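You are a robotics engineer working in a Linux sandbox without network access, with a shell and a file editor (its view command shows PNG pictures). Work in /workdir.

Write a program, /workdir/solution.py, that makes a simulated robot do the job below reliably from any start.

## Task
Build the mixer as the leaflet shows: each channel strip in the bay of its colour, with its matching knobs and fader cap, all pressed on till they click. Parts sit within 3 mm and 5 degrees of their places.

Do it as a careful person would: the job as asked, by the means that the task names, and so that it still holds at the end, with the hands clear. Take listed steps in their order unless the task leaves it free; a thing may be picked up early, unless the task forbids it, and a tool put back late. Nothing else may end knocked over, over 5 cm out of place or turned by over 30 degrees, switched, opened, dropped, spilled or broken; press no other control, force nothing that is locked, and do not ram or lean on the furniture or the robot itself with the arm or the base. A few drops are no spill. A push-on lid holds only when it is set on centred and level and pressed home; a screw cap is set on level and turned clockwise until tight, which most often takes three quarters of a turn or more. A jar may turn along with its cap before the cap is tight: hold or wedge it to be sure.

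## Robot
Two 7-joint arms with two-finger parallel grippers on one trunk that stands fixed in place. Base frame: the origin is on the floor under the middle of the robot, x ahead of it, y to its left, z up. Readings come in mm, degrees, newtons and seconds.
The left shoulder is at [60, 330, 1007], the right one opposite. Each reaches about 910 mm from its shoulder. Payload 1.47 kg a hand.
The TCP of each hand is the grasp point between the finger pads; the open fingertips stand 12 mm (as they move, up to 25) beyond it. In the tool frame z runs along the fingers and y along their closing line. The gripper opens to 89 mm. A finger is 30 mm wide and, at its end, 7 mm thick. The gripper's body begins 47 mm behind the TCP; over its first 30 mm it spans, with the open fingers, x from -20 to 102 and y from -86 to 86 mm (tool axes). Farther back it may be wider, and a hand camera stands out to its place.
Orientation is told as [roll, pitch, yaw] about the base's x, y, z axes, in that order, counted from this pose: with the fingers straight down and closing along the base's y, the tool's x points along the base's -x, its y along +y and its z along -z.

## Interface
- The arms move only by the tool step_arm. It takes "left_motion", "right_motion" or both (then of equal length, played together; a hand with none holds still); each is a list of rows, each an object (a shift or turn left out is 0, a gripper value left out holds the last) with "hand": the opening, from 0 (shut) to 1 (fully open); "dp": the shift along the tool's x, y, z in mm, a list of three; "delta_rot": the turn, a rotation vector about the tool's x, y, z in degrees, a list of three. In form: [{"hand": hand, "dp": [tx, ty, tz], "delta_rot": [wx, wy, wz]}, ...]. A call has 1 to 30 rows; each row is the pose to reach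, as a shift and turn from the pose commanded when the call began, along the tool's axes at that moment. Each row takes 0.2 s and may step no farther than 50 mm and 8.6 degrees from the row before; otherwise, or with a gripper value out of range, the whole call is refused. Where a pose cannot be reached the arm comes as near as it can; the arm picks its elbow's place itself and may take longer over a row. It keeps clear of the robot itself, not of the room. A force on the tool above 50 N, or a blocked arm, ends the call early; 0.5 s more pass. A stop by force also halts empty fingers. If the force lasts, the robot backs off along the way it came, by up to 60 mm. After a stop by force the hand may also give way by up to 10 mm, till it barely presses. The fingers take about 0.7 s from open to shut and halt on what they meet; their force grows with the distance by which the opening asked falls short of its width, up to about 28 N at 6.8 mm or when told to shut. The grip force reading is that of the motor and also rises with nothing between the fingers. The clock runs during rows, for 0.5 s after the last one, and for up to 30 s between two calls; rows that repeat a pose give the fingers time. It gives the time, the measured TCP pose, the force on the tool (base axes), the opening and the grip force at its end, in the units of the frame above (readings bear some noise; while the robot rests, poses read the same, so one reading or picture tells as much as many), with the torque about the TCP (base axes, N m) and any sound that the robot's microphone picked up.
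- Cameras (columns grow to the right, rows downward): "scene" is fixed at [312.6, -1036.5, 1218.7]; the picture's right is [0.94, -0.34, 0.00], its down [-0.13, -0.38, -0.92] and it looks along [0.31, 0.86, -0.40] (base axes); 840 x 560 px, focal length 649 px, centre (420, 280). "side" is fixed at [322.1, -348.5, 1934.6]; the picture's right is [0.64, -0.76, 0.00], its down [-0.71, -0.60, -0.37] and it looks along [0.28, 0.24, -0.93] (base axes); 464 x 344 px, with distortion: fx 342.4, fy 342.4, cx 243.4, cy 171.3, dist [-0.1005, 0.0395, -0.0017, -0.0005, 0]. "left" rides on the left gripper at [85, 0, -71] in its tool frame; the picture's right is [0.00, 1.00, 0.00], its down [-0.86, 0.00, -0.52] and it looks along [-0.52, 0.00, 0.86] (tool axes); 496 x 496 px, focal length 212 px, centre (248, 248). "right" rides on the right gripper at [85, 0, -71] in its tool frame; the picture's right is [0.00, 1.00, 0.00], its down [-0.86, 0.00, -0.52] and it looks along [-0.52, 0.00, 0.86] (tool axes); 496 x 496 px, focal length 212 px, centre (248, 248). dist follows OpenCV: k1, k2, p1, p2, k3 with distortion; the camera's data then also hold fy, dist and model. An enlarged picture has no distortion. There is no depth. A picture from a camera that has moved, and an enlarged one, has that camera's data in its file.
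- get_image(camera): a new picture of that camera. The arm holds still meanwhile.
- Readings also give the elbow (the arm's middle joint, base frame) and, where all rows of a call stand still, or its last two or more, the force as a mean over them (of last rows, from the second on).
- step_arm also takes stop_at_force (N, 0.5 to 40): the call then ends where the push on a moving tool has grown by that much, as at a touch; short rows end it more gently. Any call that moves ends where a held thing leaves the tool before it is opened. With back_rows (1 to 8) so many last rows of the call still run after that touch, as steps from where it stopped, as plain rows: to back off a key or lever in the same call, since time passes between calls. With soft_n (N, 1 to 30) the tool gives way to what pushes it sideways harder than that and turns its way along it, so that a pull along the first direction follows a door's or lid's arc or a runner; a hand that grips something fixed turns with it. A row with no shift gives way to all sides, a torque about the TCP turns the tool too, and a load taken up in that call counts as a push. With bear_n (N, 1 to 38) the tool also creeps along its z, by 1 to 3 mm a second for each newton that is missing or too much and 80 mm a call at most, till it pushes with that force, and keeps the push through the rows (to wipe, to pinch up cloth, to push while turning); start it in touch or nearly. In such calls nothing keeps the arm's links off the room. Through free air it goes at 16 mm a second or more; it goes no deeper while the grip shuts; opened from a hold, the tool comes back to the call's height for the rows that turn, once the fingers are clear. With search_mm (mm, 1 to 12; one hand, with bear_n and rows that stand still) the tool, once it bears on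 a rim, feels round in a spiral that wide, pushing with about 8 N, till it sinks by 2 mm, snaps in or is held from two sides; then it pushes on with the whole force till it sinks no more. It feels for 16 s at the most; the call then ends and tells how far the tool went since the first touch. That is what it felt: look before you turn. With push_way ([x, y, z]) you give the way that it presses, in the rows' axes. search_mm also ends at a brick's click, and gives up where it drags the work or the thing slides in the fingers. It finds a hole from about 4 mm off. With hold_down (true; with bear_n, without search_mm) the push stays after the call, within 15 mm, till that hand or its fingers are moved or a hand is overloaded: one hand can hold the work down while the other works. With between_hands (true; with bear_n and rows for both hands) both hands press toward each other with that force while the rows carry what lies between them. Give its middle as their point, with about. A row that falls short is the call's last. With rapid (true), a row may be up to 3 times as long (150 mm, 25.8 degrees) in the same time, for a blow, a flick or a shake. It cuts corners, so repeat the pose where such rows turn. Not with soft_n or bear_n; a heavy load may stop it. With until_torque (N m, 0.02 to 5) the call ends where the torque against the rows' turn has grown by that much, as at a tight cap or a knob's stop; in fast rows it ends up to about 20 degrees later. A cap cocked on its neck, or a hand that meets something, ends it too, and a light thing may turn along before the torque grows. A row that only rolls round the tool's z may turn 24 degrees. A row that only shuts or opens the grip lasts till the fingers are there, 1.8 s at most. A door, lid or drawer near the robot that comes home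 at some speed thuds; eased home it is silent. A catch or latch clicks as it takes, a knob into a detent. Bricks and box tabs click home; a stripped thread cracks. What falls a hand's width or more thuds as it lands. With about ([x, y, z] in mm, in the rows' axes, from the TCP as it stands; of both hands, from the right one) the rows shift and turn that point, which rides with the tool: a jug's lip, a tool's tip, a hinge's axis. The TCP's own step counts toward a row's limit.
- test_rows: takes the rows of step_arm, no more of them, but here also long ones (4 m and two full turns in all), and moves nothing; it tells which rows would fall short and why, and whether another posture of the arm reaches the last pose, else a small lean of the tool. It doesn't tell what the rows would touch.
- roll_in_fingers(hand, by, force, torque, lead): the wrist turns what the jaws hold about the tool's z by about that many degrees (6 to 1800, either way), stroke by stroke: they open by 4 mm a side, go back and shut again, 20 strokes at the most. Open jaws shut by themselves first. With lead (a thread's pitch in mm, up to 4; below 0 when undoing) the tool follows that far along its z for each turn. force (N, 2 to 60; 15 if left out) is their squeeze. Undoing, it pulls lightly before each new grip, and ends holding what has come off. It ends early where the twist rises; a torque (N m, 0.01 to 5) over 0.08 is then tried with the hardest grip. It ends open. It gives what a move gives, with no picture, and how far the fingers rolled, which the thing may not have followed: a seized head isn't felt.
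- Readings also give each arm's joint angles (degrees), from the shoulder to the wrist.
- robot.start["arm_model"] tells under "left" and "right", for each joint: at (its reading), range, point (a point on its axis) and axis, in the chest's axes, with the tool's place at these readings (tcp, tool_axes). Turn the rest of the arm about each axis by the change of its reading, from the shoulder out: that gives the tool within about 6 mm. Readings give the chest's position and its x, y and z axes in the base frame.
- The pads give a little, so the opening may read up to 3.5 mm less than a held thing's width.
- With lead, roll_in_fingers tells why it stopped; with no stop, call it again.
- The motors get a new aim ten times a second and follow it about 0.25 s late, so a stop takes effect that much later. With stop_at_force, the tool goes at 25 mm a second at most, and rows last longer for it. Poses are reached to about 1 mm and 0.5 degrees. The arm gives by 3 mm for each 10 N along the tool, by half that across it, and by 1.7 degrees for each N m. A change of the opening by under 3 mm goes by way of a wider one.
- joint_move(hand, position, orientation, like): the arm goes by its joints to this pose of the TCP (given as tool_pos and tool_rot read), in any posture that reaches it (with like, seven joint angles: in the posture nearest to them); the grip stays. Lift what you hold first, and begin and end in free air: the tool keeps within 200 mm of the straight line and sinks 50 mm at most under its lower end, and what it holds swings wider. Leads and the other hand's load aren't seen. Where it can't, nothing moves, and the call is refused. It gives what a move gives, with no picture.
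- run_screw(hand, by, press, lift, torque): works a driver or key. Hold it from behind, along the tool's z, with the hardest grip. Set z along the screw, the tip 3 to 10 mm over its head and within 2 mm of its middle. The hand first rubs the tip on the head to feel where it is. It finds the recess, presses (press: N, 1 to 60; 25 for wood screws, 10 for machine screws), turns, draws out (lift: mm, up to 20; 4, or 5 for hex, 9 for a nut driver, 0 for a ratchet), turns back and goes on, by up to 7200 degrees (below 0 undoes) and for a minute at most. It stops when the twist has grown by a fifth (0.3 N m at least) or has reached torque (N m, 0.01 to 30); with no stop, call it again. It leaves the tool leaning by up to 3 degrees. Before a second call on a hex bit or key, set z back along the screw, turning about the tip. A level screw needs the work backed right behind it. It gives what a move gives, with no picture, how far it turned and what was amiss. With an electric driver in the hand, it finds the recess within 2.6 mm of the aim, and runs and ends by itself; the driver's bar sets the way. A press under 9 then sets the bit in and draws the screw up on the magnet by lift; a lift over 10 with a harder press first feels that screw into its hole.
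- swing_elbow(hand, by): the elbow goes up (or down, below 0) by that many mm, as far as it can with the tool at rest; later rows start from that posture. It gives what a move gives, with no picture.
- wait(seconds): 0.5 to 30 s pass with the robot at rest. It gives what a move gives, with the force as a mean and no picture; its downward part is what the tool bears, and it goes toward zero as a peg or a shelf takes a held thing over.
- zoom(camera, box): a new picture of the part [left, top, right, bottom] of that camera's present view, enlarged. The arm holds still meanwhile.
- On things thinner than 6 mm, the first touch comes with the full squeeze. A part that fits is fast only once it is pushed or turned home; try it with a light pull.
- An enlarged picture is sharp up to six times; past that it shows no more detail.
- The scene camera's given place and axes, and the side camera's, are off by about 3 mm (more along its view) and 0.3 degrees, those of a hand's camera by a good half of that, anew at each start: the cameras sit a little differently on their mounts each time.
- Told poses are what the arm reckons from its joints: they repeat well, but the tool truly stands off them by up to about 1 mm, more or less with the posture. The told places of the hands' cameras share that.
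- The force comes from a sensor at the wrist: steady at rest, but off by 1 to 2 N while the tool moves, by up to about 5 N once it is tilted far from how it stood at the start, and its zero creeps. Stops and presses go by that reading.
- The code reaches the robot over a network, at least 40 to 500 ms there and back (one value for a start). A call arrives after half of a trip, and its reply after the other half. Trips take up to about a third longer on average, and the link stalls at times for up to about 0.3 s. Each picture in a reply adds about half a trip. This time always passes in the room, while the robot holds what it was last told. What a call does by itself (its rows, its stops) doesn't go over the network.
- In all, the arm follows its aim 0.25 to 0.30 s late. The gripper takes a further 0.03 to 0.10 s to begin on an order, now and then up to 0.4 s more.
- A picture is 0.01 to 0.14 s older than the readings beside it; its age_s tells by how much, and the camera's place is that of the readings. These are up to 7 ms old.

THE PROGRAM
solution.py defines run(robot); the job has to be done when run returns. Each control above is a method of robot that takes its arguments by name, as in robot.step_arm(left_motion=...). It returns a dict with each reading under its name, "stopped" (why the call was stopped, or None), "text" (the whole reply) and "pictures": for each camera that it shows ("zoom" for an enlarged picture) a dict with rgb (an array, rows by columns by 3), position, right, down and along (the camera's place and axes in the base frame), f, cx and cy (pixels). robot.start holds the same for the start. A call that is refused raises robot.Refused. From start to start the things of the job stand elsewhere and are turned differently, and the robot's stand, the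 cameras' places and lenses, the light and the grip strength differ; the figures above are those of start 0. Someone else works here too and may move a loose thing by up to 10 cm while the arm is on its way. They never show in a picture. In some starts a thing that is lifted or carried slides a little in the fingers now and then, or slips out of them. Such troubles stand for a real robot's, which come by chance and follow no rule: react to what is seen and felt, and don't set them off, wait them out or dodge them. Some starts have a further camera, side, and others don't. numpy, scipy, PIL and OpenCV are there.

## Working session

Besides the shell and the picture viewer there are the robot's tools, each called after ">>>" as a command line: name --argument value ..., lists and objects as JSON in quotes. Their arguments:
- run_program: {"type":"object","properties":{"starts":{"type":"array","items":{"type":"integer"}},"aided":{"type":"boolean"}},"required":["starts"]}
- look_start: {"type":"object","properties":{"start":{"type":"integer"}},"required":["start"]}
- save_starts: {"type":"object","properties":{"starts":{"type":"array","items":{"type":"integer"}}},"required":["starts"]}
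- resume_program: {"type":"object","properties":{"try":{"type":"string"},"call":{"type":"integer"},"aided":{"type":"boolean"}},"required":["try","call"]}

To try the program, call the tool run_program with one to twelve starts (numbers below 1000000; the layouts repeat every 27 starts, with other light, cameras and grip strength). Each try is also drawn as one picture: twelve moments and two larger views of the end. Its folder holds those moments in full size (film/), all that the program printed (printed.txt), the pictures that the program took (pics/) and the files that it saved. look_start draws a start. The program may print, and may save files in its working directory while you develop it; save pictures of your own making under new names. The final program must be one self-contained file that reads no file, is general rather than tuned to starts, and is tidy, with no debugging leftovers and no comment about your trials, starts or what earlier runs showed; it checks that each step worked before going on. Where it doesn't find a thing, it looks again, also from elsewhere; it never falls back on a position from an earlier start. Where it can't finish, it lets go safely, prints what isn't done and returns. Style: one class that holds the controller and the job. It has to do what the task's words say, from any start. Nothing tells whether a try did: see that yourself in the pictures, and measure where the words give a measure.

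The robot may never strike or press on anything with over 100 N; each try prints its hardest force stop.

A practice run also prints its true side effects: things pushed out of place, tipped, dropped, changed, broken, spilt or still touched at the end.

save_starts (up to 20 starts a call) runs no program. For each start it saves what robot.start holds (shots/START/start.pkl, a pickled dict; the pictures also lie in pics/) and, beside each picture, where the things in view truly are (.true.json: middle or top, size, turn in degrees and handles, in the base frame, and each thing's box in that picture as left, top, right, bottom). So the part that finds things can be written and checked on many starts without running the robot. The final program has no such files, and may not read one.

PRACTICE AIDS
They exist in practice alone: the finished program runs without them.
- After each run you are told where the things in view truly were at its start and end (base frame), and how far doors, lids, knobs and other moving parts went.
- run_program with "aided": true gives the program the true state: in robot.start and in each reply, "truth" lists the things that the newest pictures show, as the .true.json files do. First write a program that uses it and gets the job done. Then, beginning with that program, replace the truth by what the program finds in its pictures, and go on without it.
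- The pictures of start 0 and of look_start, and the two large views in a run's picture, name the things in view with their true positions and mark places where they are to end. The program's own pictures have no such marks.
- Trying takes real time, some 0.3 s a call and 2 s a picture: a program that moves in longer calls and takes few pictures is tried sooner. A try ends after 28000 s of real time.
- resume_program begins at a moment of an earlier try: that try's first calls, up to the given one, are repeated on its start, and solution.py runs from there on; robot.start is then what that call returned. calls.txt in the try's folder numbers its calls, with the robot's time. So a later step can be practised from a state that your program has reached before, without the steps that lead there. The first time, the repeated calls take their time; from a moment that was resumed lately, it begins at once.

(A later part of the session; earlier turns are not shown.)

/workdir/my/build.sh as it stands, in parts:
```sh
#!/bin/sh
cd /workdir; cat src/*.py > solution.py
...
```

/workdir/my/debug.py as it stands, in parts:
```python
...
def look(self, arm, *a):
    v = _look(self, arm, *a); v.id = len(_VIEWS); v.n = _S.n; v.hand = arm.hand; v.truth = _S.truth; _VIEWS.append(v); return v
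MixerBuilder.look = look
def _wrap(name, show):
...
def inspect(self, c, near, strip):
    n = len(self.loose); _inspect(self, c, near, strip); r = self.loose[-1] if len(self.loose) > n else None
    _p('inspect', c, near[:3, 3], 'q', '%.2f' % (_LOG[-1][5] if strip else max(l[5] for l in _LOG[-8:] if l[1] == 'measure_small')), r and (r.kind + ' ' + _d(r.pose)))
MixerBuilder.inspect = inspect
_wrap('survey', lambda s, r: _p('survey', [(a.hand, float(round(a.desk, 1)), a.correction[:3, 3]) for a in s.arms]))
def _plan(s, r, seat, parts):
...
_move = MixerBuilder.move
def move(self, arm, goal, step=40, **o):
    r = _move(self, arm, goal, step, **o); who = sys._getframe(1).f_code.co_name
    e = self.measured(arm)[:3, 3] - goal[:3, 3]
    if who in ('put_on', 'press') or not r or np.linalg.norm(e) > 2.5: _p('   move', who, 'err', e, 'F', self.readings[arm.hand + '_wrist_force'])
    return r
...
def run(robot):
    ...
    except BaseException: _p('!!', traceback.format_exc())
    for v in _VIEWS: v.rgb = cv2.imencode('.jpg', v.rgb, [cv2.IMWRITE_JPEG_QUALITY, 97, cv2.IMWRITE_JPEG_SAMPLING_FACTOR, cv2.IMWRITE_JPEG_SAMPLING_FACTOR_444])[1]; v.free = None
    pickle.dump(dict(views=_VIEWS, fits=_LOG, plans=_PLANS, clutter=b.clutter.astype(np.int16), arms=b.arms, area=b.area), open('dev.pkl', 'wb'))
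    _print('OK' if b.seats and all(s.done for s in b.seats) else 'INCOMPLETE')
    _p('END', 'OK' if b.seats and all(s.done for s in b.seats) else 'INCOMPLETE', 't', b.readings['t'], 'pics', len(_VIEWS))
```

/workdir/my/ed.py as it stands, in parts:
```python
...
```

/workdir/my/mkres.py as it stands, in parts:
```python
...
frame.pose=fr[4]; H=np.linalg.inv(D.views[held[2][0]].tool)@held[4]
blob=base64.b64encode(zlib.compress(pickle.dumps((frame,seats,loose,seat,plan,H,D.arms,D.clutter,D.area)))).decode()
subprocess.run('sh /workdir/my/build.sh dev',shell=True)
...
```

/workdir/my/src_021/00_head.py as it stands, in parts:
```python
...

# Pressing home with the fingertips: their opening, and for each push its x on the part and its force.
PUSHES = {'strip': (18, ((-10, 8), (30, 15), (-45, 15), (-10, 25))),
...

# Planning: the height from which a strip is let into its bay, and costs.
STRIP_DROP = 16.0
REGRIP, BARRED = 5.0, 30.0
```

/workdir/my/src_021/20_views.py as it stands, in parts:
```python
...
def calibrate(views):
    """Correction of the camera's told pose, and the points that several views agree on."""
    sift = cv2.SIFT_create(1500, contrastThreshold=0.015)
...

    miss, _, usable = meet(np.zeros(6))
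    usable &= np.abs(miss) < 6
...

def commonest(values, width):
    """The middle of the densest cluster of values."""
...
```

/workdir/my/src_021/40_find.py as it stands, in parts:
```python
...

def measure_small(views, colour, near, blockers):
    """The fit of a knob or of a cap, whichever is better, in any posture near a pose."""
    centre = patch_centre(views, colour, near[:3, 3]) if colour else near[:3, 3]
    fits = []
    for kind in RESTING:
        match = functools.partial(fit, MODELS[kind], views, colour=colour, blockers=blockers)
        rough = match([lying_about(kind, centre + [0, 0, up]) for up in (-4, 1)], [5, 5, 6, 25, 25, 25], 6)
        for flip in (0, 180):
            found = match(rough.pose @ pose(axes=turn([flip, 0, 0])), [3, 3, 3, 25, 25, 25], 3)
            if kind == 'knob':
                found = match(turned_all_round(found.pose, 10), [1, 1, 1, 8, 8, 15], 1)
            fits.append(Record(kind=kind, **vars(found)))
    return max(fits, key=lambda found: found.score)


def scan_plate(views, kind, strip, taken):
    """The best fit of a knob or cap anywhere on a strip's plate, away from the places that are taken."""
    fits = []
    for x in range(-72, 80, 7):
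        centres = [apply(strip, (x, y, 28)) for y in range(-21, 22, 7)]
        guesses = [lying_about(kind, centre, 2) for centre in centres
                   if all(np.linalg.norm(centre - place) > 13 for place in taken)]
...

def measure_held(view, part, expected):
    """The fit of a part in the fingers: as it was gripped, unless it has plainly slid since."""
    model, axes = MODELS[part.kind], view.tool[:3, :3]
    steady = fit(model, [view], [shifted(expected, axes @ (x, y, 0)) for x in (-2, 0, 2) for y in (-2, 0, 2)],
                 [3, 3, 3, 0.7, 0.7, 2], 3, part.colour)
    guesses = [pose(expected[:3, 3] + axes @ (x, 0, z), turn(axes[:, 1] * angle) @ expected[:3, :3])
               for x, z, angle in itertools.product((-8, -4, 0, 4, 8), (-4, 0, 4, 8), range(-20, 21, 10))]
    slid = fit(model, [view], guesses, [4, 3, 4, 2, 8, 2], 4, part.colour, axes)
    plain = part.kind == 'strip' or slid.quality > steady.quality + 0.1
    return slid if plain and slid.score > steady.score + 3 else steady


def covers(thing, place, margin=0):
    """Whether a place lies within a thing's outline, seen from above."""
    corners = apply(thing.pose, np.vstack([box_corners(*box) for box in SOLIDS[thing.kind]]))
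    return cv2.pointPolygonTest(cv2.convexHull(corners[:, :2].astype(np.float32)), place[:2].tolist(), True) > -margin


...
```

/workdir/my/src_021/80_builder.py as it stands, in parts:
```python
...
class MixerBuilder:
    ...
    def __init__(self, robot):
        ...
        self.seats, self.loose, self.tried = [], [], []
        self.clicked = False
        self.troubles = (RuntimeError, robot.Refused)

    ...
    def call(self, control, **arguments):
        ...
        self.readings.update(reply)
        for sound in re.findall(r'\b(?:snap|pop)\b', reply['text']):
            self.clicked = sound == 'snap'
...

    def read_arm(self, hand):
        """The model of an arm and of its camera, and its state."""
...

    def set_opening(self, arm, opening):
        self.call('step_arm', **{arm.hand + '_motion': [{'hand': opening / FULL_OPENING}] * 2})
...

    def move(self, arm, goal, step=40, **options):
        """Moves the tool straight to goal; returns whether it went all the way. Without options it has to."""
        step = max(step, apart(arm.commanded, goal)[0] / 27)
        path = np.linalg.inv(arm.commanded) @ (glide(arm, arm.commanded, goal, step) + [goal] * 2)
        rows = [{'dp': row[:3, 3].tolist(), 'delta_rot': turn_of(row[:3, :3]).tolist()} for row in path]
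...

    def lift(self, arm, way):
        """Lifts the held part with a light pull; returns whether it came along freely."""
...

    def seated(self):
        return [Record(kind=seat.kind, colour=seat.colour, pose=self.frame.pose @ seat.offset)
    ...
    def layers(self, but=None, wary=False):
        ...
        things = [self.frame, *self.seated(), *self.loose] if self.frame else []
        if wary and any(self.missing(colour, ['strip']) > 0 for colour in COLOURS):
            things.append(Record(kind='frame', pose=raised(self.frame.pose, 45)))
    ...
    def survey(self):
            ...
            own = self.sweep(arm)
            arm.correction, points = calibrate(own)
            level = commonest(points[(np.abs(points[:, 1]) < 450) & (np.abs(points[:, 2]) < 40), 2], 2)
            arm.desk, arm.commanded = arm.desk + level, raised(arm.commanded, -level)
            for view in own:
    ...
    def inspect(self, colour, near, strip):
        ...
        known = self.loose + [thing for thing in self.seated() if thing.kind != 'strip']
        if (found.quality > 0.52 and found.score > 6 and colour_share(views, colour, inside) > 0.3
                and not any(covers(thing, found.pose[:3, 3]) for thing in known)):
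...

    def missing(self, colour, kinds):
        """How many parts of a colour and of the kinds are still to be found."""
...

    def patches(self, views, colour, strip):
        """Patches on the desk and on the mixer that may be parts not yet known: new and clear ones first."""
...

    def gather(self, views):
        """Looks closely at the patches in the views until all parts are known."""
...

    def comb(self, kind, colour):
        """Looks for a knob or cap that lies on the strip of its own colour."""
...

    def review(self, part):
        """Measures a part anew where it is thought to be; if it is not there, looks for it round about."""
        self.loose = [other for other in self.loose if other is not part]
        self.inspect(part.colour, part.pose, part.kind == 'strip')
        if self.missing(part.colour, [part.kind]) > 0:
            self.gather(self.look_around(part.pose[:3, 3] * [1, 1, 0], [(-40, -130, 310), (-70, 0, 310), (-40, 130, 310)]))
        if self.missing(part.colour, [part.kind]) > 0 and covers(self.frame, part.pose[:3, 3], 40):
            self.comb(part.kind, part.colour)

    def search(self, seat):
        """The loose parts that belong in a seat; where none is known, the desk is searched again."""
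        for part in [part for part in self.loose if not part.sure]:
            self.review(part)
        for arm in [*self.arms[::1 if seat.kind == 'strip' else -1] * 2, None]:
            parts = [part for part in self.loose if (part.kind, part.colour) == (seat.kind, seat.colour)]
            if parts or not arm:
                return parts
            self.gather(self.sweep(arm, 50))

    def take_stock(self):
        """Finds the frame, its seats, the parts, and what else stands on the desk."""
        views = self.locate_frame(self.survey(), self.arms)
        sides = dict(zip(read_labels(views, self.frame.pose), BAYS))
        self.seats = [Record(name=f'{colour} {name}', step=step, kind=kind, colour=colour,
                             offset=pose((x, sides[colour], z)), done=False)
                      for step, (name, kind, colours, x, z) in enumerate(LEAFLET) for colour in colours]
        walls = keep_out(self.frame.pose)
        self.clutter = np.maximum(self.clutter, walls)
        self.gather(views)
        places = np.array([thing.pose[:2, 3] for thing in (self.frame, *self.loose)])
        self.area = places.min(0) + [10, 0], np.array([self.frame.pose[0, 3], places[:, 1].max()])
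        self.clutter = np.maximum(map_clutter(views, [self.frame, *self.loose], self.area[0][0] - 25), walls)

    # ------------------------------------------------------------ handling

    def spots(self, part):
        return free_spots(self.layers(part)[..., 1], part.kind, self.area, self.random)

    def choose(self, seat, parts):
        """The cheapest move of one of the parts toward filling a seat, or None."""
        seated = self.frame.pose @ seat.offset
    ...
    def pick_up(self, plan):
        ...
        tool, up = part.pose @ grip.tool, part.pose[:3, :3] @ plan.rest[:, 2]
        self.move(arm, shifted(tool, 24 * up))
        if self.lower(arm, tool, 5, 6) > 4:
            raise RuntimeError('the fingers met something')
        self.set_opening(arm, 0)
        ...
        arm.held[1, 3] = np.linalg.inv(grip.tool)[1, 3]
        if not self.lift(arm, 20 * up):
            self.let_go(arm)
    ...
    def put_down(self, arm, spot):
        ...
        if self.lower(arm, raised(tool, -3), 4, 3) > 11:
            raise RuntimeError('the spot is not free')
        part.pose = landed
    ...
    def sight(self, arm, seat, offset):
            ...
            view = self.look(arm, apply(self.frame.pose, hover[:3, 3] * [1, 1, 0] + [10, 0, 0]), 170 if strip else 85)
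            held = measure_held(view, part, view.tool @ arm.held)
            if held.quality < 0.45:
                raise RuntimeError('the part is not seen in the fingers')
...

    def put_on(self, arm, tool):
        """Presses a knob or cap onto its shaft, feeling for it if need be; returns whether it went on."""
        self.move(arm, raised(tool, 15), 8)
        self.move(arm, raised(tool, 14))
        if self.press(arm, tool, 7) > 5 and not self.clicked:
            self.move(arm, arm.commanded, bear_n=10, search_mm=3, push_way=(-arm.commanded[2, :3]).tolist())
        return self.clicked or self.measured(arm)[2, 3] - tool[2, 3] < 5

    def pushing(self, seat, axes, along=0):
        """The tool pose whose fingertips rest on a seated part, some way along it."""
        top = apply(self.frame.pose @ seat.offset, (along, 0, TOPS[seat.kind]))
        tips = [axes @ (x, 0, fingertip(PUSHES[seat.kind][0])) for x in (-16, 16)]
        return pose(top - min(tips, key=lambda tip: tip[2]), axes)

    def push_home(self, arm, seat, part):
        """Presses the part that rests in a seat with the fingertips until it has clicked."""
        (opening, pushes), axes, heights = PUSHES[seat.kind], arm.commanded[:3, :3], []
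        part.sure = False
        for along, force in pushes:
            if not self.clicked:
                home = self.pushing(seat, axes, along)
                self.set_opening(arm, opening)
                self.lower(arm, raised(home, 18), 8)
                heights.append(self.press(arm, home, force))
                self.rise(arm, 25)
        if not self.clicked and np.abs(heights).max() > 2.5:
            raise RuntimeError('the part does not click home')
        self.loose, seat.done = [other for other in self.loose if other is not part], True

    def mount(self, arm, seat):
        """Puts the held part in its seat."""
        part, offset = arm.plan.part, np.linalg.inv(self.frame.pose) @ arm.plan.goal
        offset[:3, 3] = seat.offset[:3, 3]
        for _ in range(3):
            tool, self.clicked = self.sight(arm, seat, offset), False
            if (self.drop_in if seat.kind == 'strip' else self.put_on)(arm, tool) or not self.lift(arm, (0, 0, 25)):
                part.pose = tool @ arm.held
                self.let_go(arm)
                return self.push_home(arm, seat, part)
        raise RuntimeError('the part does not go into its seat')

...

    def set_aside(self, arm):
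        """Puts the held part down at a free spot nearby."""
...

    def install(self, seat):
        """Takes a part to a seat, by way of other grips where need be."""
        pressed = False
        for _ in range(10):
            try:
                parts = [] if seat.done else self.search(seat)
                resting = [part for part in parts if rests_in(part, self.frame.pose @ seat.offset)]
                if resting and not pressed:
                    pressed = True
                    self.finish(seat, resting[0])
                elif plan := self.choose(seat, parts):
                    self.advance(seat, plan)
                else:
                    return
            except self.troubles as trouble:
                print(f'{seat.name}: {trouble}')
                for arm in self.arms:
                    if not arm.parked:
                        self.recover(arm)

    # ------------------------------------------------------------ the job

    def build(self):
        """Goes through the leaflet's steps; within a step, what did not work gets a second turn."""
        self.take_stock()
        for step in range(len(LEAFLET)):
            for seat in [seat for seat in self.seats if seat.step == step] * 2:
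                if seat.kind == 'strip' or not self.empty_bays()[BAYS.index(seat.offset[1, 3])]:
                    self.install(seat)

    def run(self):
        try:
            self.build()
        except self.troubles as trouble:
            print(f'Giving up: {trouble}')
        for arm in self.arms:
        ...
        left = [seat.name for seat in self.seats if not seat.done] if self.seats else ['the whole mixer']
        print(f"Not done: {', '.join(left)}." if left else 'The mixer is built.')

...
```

```bash
cd /workdir/my; cat > e30.py <<'E'
from ed import *
between(H,"# Pressing home with the fingertips","# Planning:",'''# Pressing home with the fingertips: their opening, and for each push how far ahead on the part, and its force.
PUSHES = {'strip': (22, ((-10, 8), (-45, 14), (30, 14))),
          'knob': (0, ((-2, 8), (-2, 14), (0, 18))),
          'cap': (0, ((-2.5, 14), (-5, 18), (0, 22)))}

''')
sub(H,"REGRIP, BARRED = 5.0, 30.0\n","REGRIP, BARRED = 5.0, 30.0\n\n# Seconds after which nothing new is begun.\nTIME_LIMIT = 2400\n")

between(V,"    miss, _, usable = meet(np.zeros(6))","def commonest",'''    def residuals(change, on_desk):
        miss, points, _ = meet(change)
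        softened = 0.4 * np.sign(miss) * np.sqrt(np.log1p((miss / 0.4) ** 2))
        return np.r_[softened[usable], change / np.repeat([4, 0.3], 3), np.mean(points[on_desk, 2]) / 0.7 if any(on_desk) else 0]

    miss, _, usable = meet(np.zeros(6))
    usable &= np.abs(miss) < 6
    change, on_desk = np.zeros(6), []
    for _ in range(2):
        change = least_squares(residuals, change, args=(on_desk,)).x
        miss, points, _ = meet(change)
        on_desk = usable & (np.abs(miss) < 0.7) & (np.abs(points[:, 1]) < 450) & (np.abs(points[:, 2]) < 12)
        level = commonest(points[on_desk, 2], 2) if on_desk.any() else 0.0
        on_desk &= np.abs(points[:, 2] - level) < 3
    return pose(change[:3], turn(change[3:])), level


''')
sub(V,'"""Correction of the camera\'s told pose, and the points that several views agree on."""','"""Correction of the camera\'s told pose, and the desk\'s level, from points that several views show."""')
sub(V,"        return np.r_[softened[usable], change / np.repeat([4, 0.3], 3), np.mean(points[on_desk, 2]) / 0.7 if any(on_desk) else 0]\n",
"        level = points[on_desk, 2].mean() if np.any(on_desk) else 0\n        return np.r_[softened[usable], change / np.repeat([4, 0.3], 3), level / 0.7]\n")

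between(F,"def measure_small","def scan_plate",'''def measure_small(views, colour, near, blockers):
    """The fit of a knob or of a cap, whichever is better, in any posture near a pose.

    Its colour, if that sets it off, leads to the part; the last fit goes by edges alone."""
    if colour:
        centres = patch_centre(views, colour, near[:3, 3]) + [(0, 0, -4), (0, 0, 1)]
    else:
        centres = near[:3, 3] + [(0, 0, 0), (-7, 0, -2), (7, 0, -2), (0, -7, -2), (0, 7, -2)]
    fits = []
    for kind in RESTING:
        match = functools.partial(fit, MODELS[kind], views, blockers=blockers)
        rough = match([lying_about(kind, centre) for centre in centres], [5, 5, 6, 25, 25, 25], 6, colour)
        rough = match([rough.pose, *lying_about(kind, rough.pose[:3, 3])], [3, 3, 3, 25, 25, 25], 4, colour)
        for flip in (0, 180):
            found = match(rough.pose @ pose(axes=turn([flip, 0, 0])), [3, 3, 3, 25, 25, 25], 3, colour)
            found = match(turned_all_round(found.pose, 10 if kind == 'knob' else 360), [1, 1, 1, 8, 8, 15], 1)
            fits.append(Record(kind=kind, **vars(found)))
    return max(fits, key=lambda found: found.score)


''')
between(F,"def measure_held","def covers",'''def measure_held(view, part, expected):
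    """The fit of a part in the fingers, where it may have slid a little; a knob may have turned, a strip tipped."""
    match, axes = functools.partial(fit, MODELS[part.kind], [view]), view.tool[:3, :3]
    colour = part.colour if part.kind == 'strip' else None
    guesses = [shifted(expected, axes @ (x, y, 0)) for x in (-4, -2, 0, 2, 4) for y in (-2, 0, 2)]
    steady = match(guesses, [3, 3, 2, 0.7, 0.7, 2], 3, colour)
    if part.kind == 'knob':
        return match([steady.pose @ pose(axes=yawed(angle)) for angle in range(-24, 25, 4)], [1, 1, 1, 0.7, 0.7, 8], 1)
    if part.kind == 'cap':
        return steady
    guesses = [pose(expected[:3, 3] + axes @ (x, 0, z), turn(axes[:, 1] * angle) @ expected[:3, :3])
               for x, z, angle in itertools.product((-8, -4, 0, 4, 8), (-4, 0, 4, 8), range(-20, 21, 10))]
    tipped = match(guesses, [4, 3, 4, 2, 8, 2], 4, colour, axes)
    return tipped if tipped.score > steady.score + 3 else steady


''')

sub(B,"        self.clicked = False\n        self.troubles","        self.snaps, self.pops = 0, 0\n        self.troubles")
between(B,"        for sound in re.findall","    def read_arm",'''        self.snaps += len(re.findall(r'\\bsnap\\b', reply['text']))
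        self.pops += len(re.findall(r'\\bpop\\b', reply['text']))
        return reply

    def clicks(self):
        """How many parts are fast: each snaps as it takes, and pops if it comes loose again."""
        return self.snaps - self.pops

    def late(self):
        return self.readings['t'] > TIME_LIMIT

''')
sub(B,"    def set_opening(self, arm, opening):",'''    def load(self, arm):
        return -self.readings[arm.hand + '_wrist_force'][2]

    def set_opening(self, arm, opening):''')
sub(B,"def move(self, arm, goal, step=40, **options):","def move(self, arm, goal, step=40, still=2, **options):")
sub(B,"+ [goal] * 2)","+ [goal] * still)")
between(B,"    def lift(self","    def seated",'''    def lift(self, arm, way, load):
        """Lifts the held part; returns whether it came along with no more than a load. If not, it goes back."""
        start = self.measured(arm)
        for share in (0.2, 1) if covers(self.frame, start[:3, 3]) else (1,):
            if not self.move(arm, shifted(start, np.multiply(way, share)), 8, stop_at_force=5) or self.load(arm) > load:
                self.lower(arm, start, 8)
                return False
        return True

''')
between(B,"            arm.correction, points = calibrate(own)","            arm.desk, arm.commanded","            arm.correction, level = calibrate(own)\n")
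between(B,"        if (found.quality > 0.52","    def missing",'''        if (found.quality > (0.52 if strip else 0.6) and found.score > 6
                and colour_share(views, colour, inside) > (0.3 if colour in HUES else 0.15)
                and not any(covers(thing, found.pose[:3, 3]) for thing in known)):
            self.loose.append(Record(kind=found.kind, colour=colour, pose=found.pose, sure=True))

''')
between(B,"    def missing","    def patches",'''    def missing(self, colour, strip):
        """Whether a colour's strip, or else one of its small parts, is still to be found."""
        wanted, known = (sum(thing.colour == colour and (thing.kind == 'strip') == strip for thing in things)
                         for things in ([seat for seat in self.seats if not seat.done], self.loose))
        return wanted > known

''')
sub(B,"any(self.missing(colour, ['strip']) > 0 for colour in COLOURS)","any(self.missing(colour, True) for colour in COLOURS)")
between(B,"    def gather","    def comb",'''    def gather(self, views, colour, strip):
        """Looks closely at patches of a colour in the views until its strip, or else its small parts, are known."""
        for patch in self.patches(views, colour, strip)[:5]:
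            if self.missing(colour, strip) and not self.late():
                try:
                    self.inspect(colour, pose(patch.place - [0, 0, 14 * strip], yawed(patch.yaw)), strip)
                except self.troubles as trouble:
                    print(f'While looking for a {colour} part: {trouble}')
                self.tried.append(patch.place)

''')
between(B,"    def review","    # ------------------------------------------------------------ handling",'''    def review(self, part):
        """Measures a part anew where it is thought to be; if it is not there, looks for it round about."""
        place, strip = part.pose[:3, 3], part.kind == 'strip'
        self.loose = [other for other in self.loose if other is not part]
        self.inspect(part.colour, part.pose, strip)
        if self.missing(part.colour, strip):
            views = self.look_around(place * [1, 1, 0], [(-40, -130, 310), (-70, 0, 310), (-40, 130, 310)])
            self.gather(views, part.colour, strip)
        if self.missing(part.colour, strip) and covers(self.frame, place, 40):
            self.comb(part.kind, part.colour)

    def search(self, seat):
        """The loose parts that belong in a seat; where none is known, the desk is searched again."""
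        strip = seat.kind == 'strip'
        for part in [part for part in self.loose if not part.sure]:
            self.review(part)
        for arm in [*self.arms[::1 if strip else -1], None]:
            parts = [part for part in self.loose if (part.kind, part.colour) == (seat.kind, seat.colour)]
            if parts or not arm or self.late():
                return parts
            self.gather(self.sweep(arm, 50), seat.colour, strip)

    def take_stock(self):
        """Finds the frame, its seats, the parts, and what else stands on the desk."""
        views = self.locate_frame(self.survey(), self.arms)
        sides = dict(zip(read_labels(views, self.frame.pose), BAYS))
        self.seats = [Record(name=f'{colour} {name}', step=step, kind=kind, colour=colour,
                             offset=pose((x, sides[colour], z)), done=False)
                      for step, (name, kind, colours, x, z) in enumerate(LEAFLET) for colour in colours]
        walls = keep_out(self.frame.pose)
        self.clutter = np.maximum(self.clutter, walls)
        for arm in [None, *self.arms[::-1]]:
            unknown = [(colour, strip) for strip in (True, False) for colour in COLOURS if self.missing(colour, strip)]
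            latest = self.sweep(arm, 50) if arm and unknown else views
            for colour, strip in unknown:
                self.gather(latest, colour, strip)
        places = np.array([thing.pose[:2, 3] for thing in (self.frame, *self.loose)])
        self.area = places.min(0) + [10, 0], np.array([self.frame.pose[0, 3], places[:, 1].max()])
        self.clutter = np.maximum(map_clutter(views, [self.frame, *self.loose], self.area[0][0] - 25), walls)

''')
sub(B,'''        self.move(arm, shifted(tool, 24 * up))
''','''        self.move(arm, shifted(tool, 24 * up))
        load = self.load(arm) + (4 if part.kind == 'strip' else 1 if covers(self.frame, tool[:3, 3]) else 3)
''')
sub(B,"if not self.lift(arm, 20 * up):","if not self.lift(arm, 20 * up, load):")
sub(B,'''            raise RuntimeError('the spot is not free')''','''            self.clutter = stamped(self.clutter, [Record(kind=part.kind, pose=landed)])
            raise RuntimeError('the spot is not free')''')
sub(B,'''            held = measure_held(view, part, view.tool @ arm.held)
''','''            expected = view.tool @ arm.held
            held = measure_held(view if strip else self.look(arm, expected[:3, 3], 24), part, expected)
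''')
between(B,"    def put_on","    def set_aside",'''    def put_on(self, arm, tool):
        """Presses a knob or cap onto its shaft, feeling for it if need be; returns whether it went on."""
        snaps, clicks = self.snaps, self.clicks()
        self.move(arm, raised(tool, 15), 8)
        self.move(arm, raised(tool, 14))
        feeling = {'search_mm': 3} if self.press(arm, tool, 7) > 4.5 else {'still': 8}
        if self.snaps == snaps:
            self.move(arm, arm.commanded, bear_n=12, push_way=(-arm.commanded[2, :3]).tolist(), **feeling)
        return self.clicks() > clicks or self.measured(arm)[2, 3] - tool[2, 3] < 4.5

    def pushing(self, seat, axes, ahead):
        """The tool pose whose fingertips rest on a seated part, some way ahead of its middle."""
        top = apply(self.frame.pose @ seat.offset, (0, 0, TOPS[seat.kind])) + ahead * yawed(heading_of(axes))[:, 0]
        tips = [axes @ (x, 0, fingertip(PUSHES[seat.kind][0])) for x in (-16, 16)]
        return pose(top - min(tips, key=lambda tip: tip[2]), axes)

    def hand_over(self, seat):
        """An arm whose hand is over a seat, or is taken there; over a strip the fingers stand astride its middle."""
        for arm in self.arms:
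            own = np.linalg.inv(self.frame.pose @ seat.offset) @ arm.commanded
            if np.all(np.abs(own[:3, 3]) < (110, 20, 110)) and (seat.kind != 'strip' or abs(own[1, 1]) > 0.995):
                return arm
        tools = [raised(self.pushing(seat, self.frame.pose[:3, :3] @ aim(0, tilt), 0), 45) for tilt in (30, 45)]
        costs = np.array([reach_cost(arm, np.array(tools)) + 2 * arm.parked for arm in self.arms])
        arm, tool = np.unravel_index(costs.argmin(), costs.shape)
        self.travel(self.arms[arm], tools[tool])
        return self.arms[arm]

    def push_home(self, seats, clicks):
        """Presses the parts in some seats with the fingertips, by turns and ever harder, until so many are fast."""
        for attempt, seat in itertools.product(range(3), seats):
            if self.clicks() < clicks:
                arm, (opening, pushes) = self.hand_over(seat), PUSHES[seat.kind]
                ahead, force = pushes[attempt]
                home = self.pushing(seat, arm.commanded[:3, :3], ahead)
                self.set_opening(arm, opening)
                self.lower(arm, raised(home, 18), 8)
                self.press(arm, home, force)
                self.rise(arm, 30)

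    def fasten(self, seat, part, snaps, clicks):
        """Makes a part that rests in its seat fast, and the strip under it too, if that has come loose since."""
        strip = [other for other in self.seats if other.done and (other.kind, other.colour) == ('strip', seat.colour)]
        part.sure = False
        self.push_home([seat, *strip], clicks + 1)
        if self.snaps == snaps:
            raise RuntimeError('the part does not click home')
        self.loose, seat.done = [other for other in self.loose if other is not part], True

    def mount(self, arm, seat):
        """Puts the held part in its seat."""
        part, offset = arm.plan.part, np.linalg.inv(self.frame.pose) @ arm.plan.goal
        offset[:3, 3] = seat.offset[:3, 3]
        snaps, clicks, insert = self.snaps, self.clicks(), self.drop_in if seat.kind == 'strip' else self.put_on
        for _ in range(3):
            tool = self.sight(arm, seat, offset)
            load = self.load(arm) + (2.5 if seat.kind == 'strip' else 1.2)
            if insert(arm, tool) or not self.lift(arm, (0, 0, 25), load):
                part.pose = tool @ arm.held
                self.let_go(arm)
                return self.fasten(seat, part, snaps, clicks)
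        raise RuntimeError('the part does not go into its seat')

''')
between(B,"    def install","    def run(self)",'''    def install(self, seat):
        """Takes a part to a seat, by way of other grips where need be."""
        pressed = False
        for _ in range(8):
            if seat.done or self.late():
                return
            try:
                parts = self.search(seat)
                resting = [part for part in parts if rests_in(part, self.frame.pose @ seat.offset)]
                if resting and not pressed:
                    pressed = True
                    self.fasten(seat, resting[0], self.snaps, self.clicks())
                elif plan := self.choose(seat, parts):
                    self.advance(seat, plan)
                else:
                    return
            except self.troubles as trouble:
                print(f'{seat.name}: {trouble}')
                for arm in self.arms:
                    if not arm.parked:
                        self.recover(arm)

    # ------------------------------------------------------------ the job

    def build(self):
        """Goes through the leaflet's steps; within a step, what did not work gets a second turn."""
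        self.take_stock()
        for step in range(len(LEAFLET)):
            for seat in [seat for seat in self.seats if seat.step == step] * 2:
                if seat.kind == 'strip' or not self.empty_bays()[BAYS.index(seat.offset[1, 3])]:
                    self.install(seat)
        if all(seat.done for seat in self.seats):
            self.push_home(self.seats[::-1], len(self.seats))

''')
sub(B,'''        print(f"Not done''','''        if not left and self.clicks() < len(self.seats):
            left = ['a part has come loose and does not click home again']
        print(f"Not done''')

# dev wrappers
sub(D,'''    v = _look(self, arm, *a); v.id = len(_VIEWS); v.n = _S.n; v.hand = arm.hand; v.truth = _S.truth; _VIEWS.append(v); return v''',
'''    v = _look(self, arm, *a); v.id = len(_VIEWS); v.n = _S.n; v.hand = arm.hand; v.truth = _S.truth
    _VIEWS.append(Record(**{**vars(v), 'free': None, 'rgb': cv2.imencode('.jpg', v.rgb, [cv2.IMWRITE_JPEG_QUALITY, 96, cv2.IMWRITE_JPEG_SAMPLING_FACTOR, cv2.IMWRITE_JPEG_SAMPLING_FACTOR_444])[1]})); return v''')
sub(D,"_wrap('survey', lambda s, r: _p(","def _fix(r):\n    for v in r: _VIEWS[v.id].lens, _VIEWS[v.id].tool = v.lens, v.tool\n_wrap('survey', lambda s, r: _fix(r) or _p(")
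between(D,"    for v in _VIEWS: v.rgb","    pickle.dump","")
sub(D,"def move(self, arm, goal, step=40, **o):\n    r = _move(self, arm, goal, step, **o)","def move(self, arm, goal, step=40, still=2, **o):\n    r = _move(self, arm, goal, step, still, **o)")
sub(D,"if who in ('put_on', 'press') or not r or np.linalg.norm(e) > 2.5: _p('   move', who,","if who == 'press': who += ' ' + sys._getframe(2).f_code.co_name + (' ' + sys._getframe(2).f_locals['seat'].name if 'seat' in sys._getframe(2).f_locals else '')\n    if who.startswith('press') or 'bear_n' in o or (who == 'lift' and covers(self.frame, goal[:3, 3])) or not r or np.linalg.norm(e) > 2.5: _p('   move', who,")
sub(D,"max(l[5] for l in _LOG[-8:] if l[1] == 'measure_small')","max(_LOG[k][5] for k in (-1, -3, -7, -9))")
sub(D,"    _print('OK' if b.seats and all(s.done for s in b.seats) else 'INCOMPLETE')\n    _p('END', 'OK' if b.seats and all(s.done for s in b.seats) else 'INCOMPLETE', 't', b.readings['t'], 'pics', len(_VIEWS))",
"    end = ('OK' if b.seats and all(s.done for s in b.seats) else 'INCOMPLETE') + f' clicks {b.snaps}-{b.pops}'\n    _print(end); _p('END', end, 't', b.readings['t'], 'pics', len(_VIEWS))")
E
python e30.py && sh build.sh dev; cat reg.py; cat t14.py | head -50
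```

```text
1651 solution.py
from lib import *
rng=np.random.default_rng(1); R={}
for r,V,t,P,col in pairs():
    if 'strip' in t['name']: f=measure_strip(V,col,pose(P+rng.normal(0,3,3)-[0,0,8],yawed(t['yaw']+90+rng.normal(0,3))),())
    else: f=measure_small(V,col,pose(P+rng.normal(0,3,3)+[0,0,5]),())
    ok=f.kind in t['name']; e=np.linalg.norm((f.pose[:3,3]-P)[:2]); dy=wrap(bearing(f.pose[:3,0])-t['yaw']-90)
    if f.kind=='cap': dy=wrap(2*dy)/2
    R.setdefault(f.kind,[]).append(f.quality)
    cs=colour_share(V,col,apply(f.pose,box_points((-3,-3,-3),(3,3,3),3)+[0,0,17*(f.kind=='strip')]))
    if not ok or f.quality<0.68 or lean(f.pose[:3,2])>8 or abs(dy)>4 or cs<0.6: print(r,col,t['name'],f.kind,'q%.2f s%.0f e%.1f dy%.0f lean %.0f cs %.2f'%(f.quality,f.score,e,dy,lean(f.pose[:3,2]),cs),'low %.1f'%apply(f.pose,solid_points(f.kind,5))[:,2].min())
for k,v in R.items(): print(k,len(v),np.percentile(v,[0,10,50,100]))
from lib import *
exec(open('/workdir/src/80_builder.py').read())
D=dev('018_start277'); fr,seats,loose,seat,pl=plan_at(D,1090)
b=MixerBuilder.__new__(MixerBuilder); b.frame,b.seats,b.loose,b.tried,b.clutter=fr,seats,[p for p in loose if p.colour!='red'],[],D.clutter.astype(np.float32)
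V=[vw(D,i) for i in(229,230,231)]
print([(p.place,p.clarity) for p in b.patches(V,'red',False)]); print(b.layers(wary=True).max(), b.contrast('red',apply(fr.pose,(0,84,0))),b.contrast('red',apply(fr.pose,(0,0,0))))
st=[t for t in b.seated() if t.kind=='strip' and t.colour=='green'][0]; t0=time.time()
f=scan_plate(V[1:],'knob',st.pose,[]); print(apply(np.linalg.inv(st.pose),f.pose[:3,3]),f.quality,f.score,time.time()-t0)
f=scan_plate(V[1:],'cap',st.pose,[t.pose[:3,3] for t in b.seated() if t.kind!='strip']); print(apply(np.linalg.inv(st.pose),f.pose[:3,3]),f.quality,f.score,time.time()-t0)
print(b.pushing(seats[7],aim(0,30)), rests_in(st,st.pose))
```

```bash
cd /workdir; ls; ls my | head -100; wc -l src/*.py; cat my/build.sh
```

```text
my
pics
runs
shots
solution.py
src
start0
base.py
build.sh
cal.py
cal0.pkl
cams.py
collect.py
data.py
debug.py
debug_021.py
e1.py
e2.py
e3.py
e30.py
e4.py
ed.py
ex1.py
exlib.py
held.py
lib.py
lying.pkl
m.png
m2.png
mkres.py
mont.py
mounts.py
o.png
reach.pkl
reg.py
rep.sh
scene_0.png
scene_12.png
scene_18.png
scene_24.png
scene_6.png
sheet.py
show.sh
sights.pkl
snaps.py
src_018
src_021
t.pkl
t.py
t10.py
t11.py
t12.py
t13.py
t14.py
t15.py
t2.py
t20.py
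t21.py
t22.py
t23.py
t3.py
t4.py
t5.py
t6.py
t7.py
t8.py
t9.py
vis.py
x.py
x1.py
x2.py
x3.py
   71 src/00_head.py
  188 src/10_geometry.py
  161 src/20_views.py
  191 src/30_fit.py
  200 src/40_find.py
  158 src/50_plan.py
  587 src/80_builder.py
 1556 total
#!/bin/sh
cd /workdir; cat src/*.py > solution.py
[ "$1" = dev ] && cat my/debug.py >> solution.py
python -c "import solution" && rm -rf __pycache__; wc -l solution.py
```

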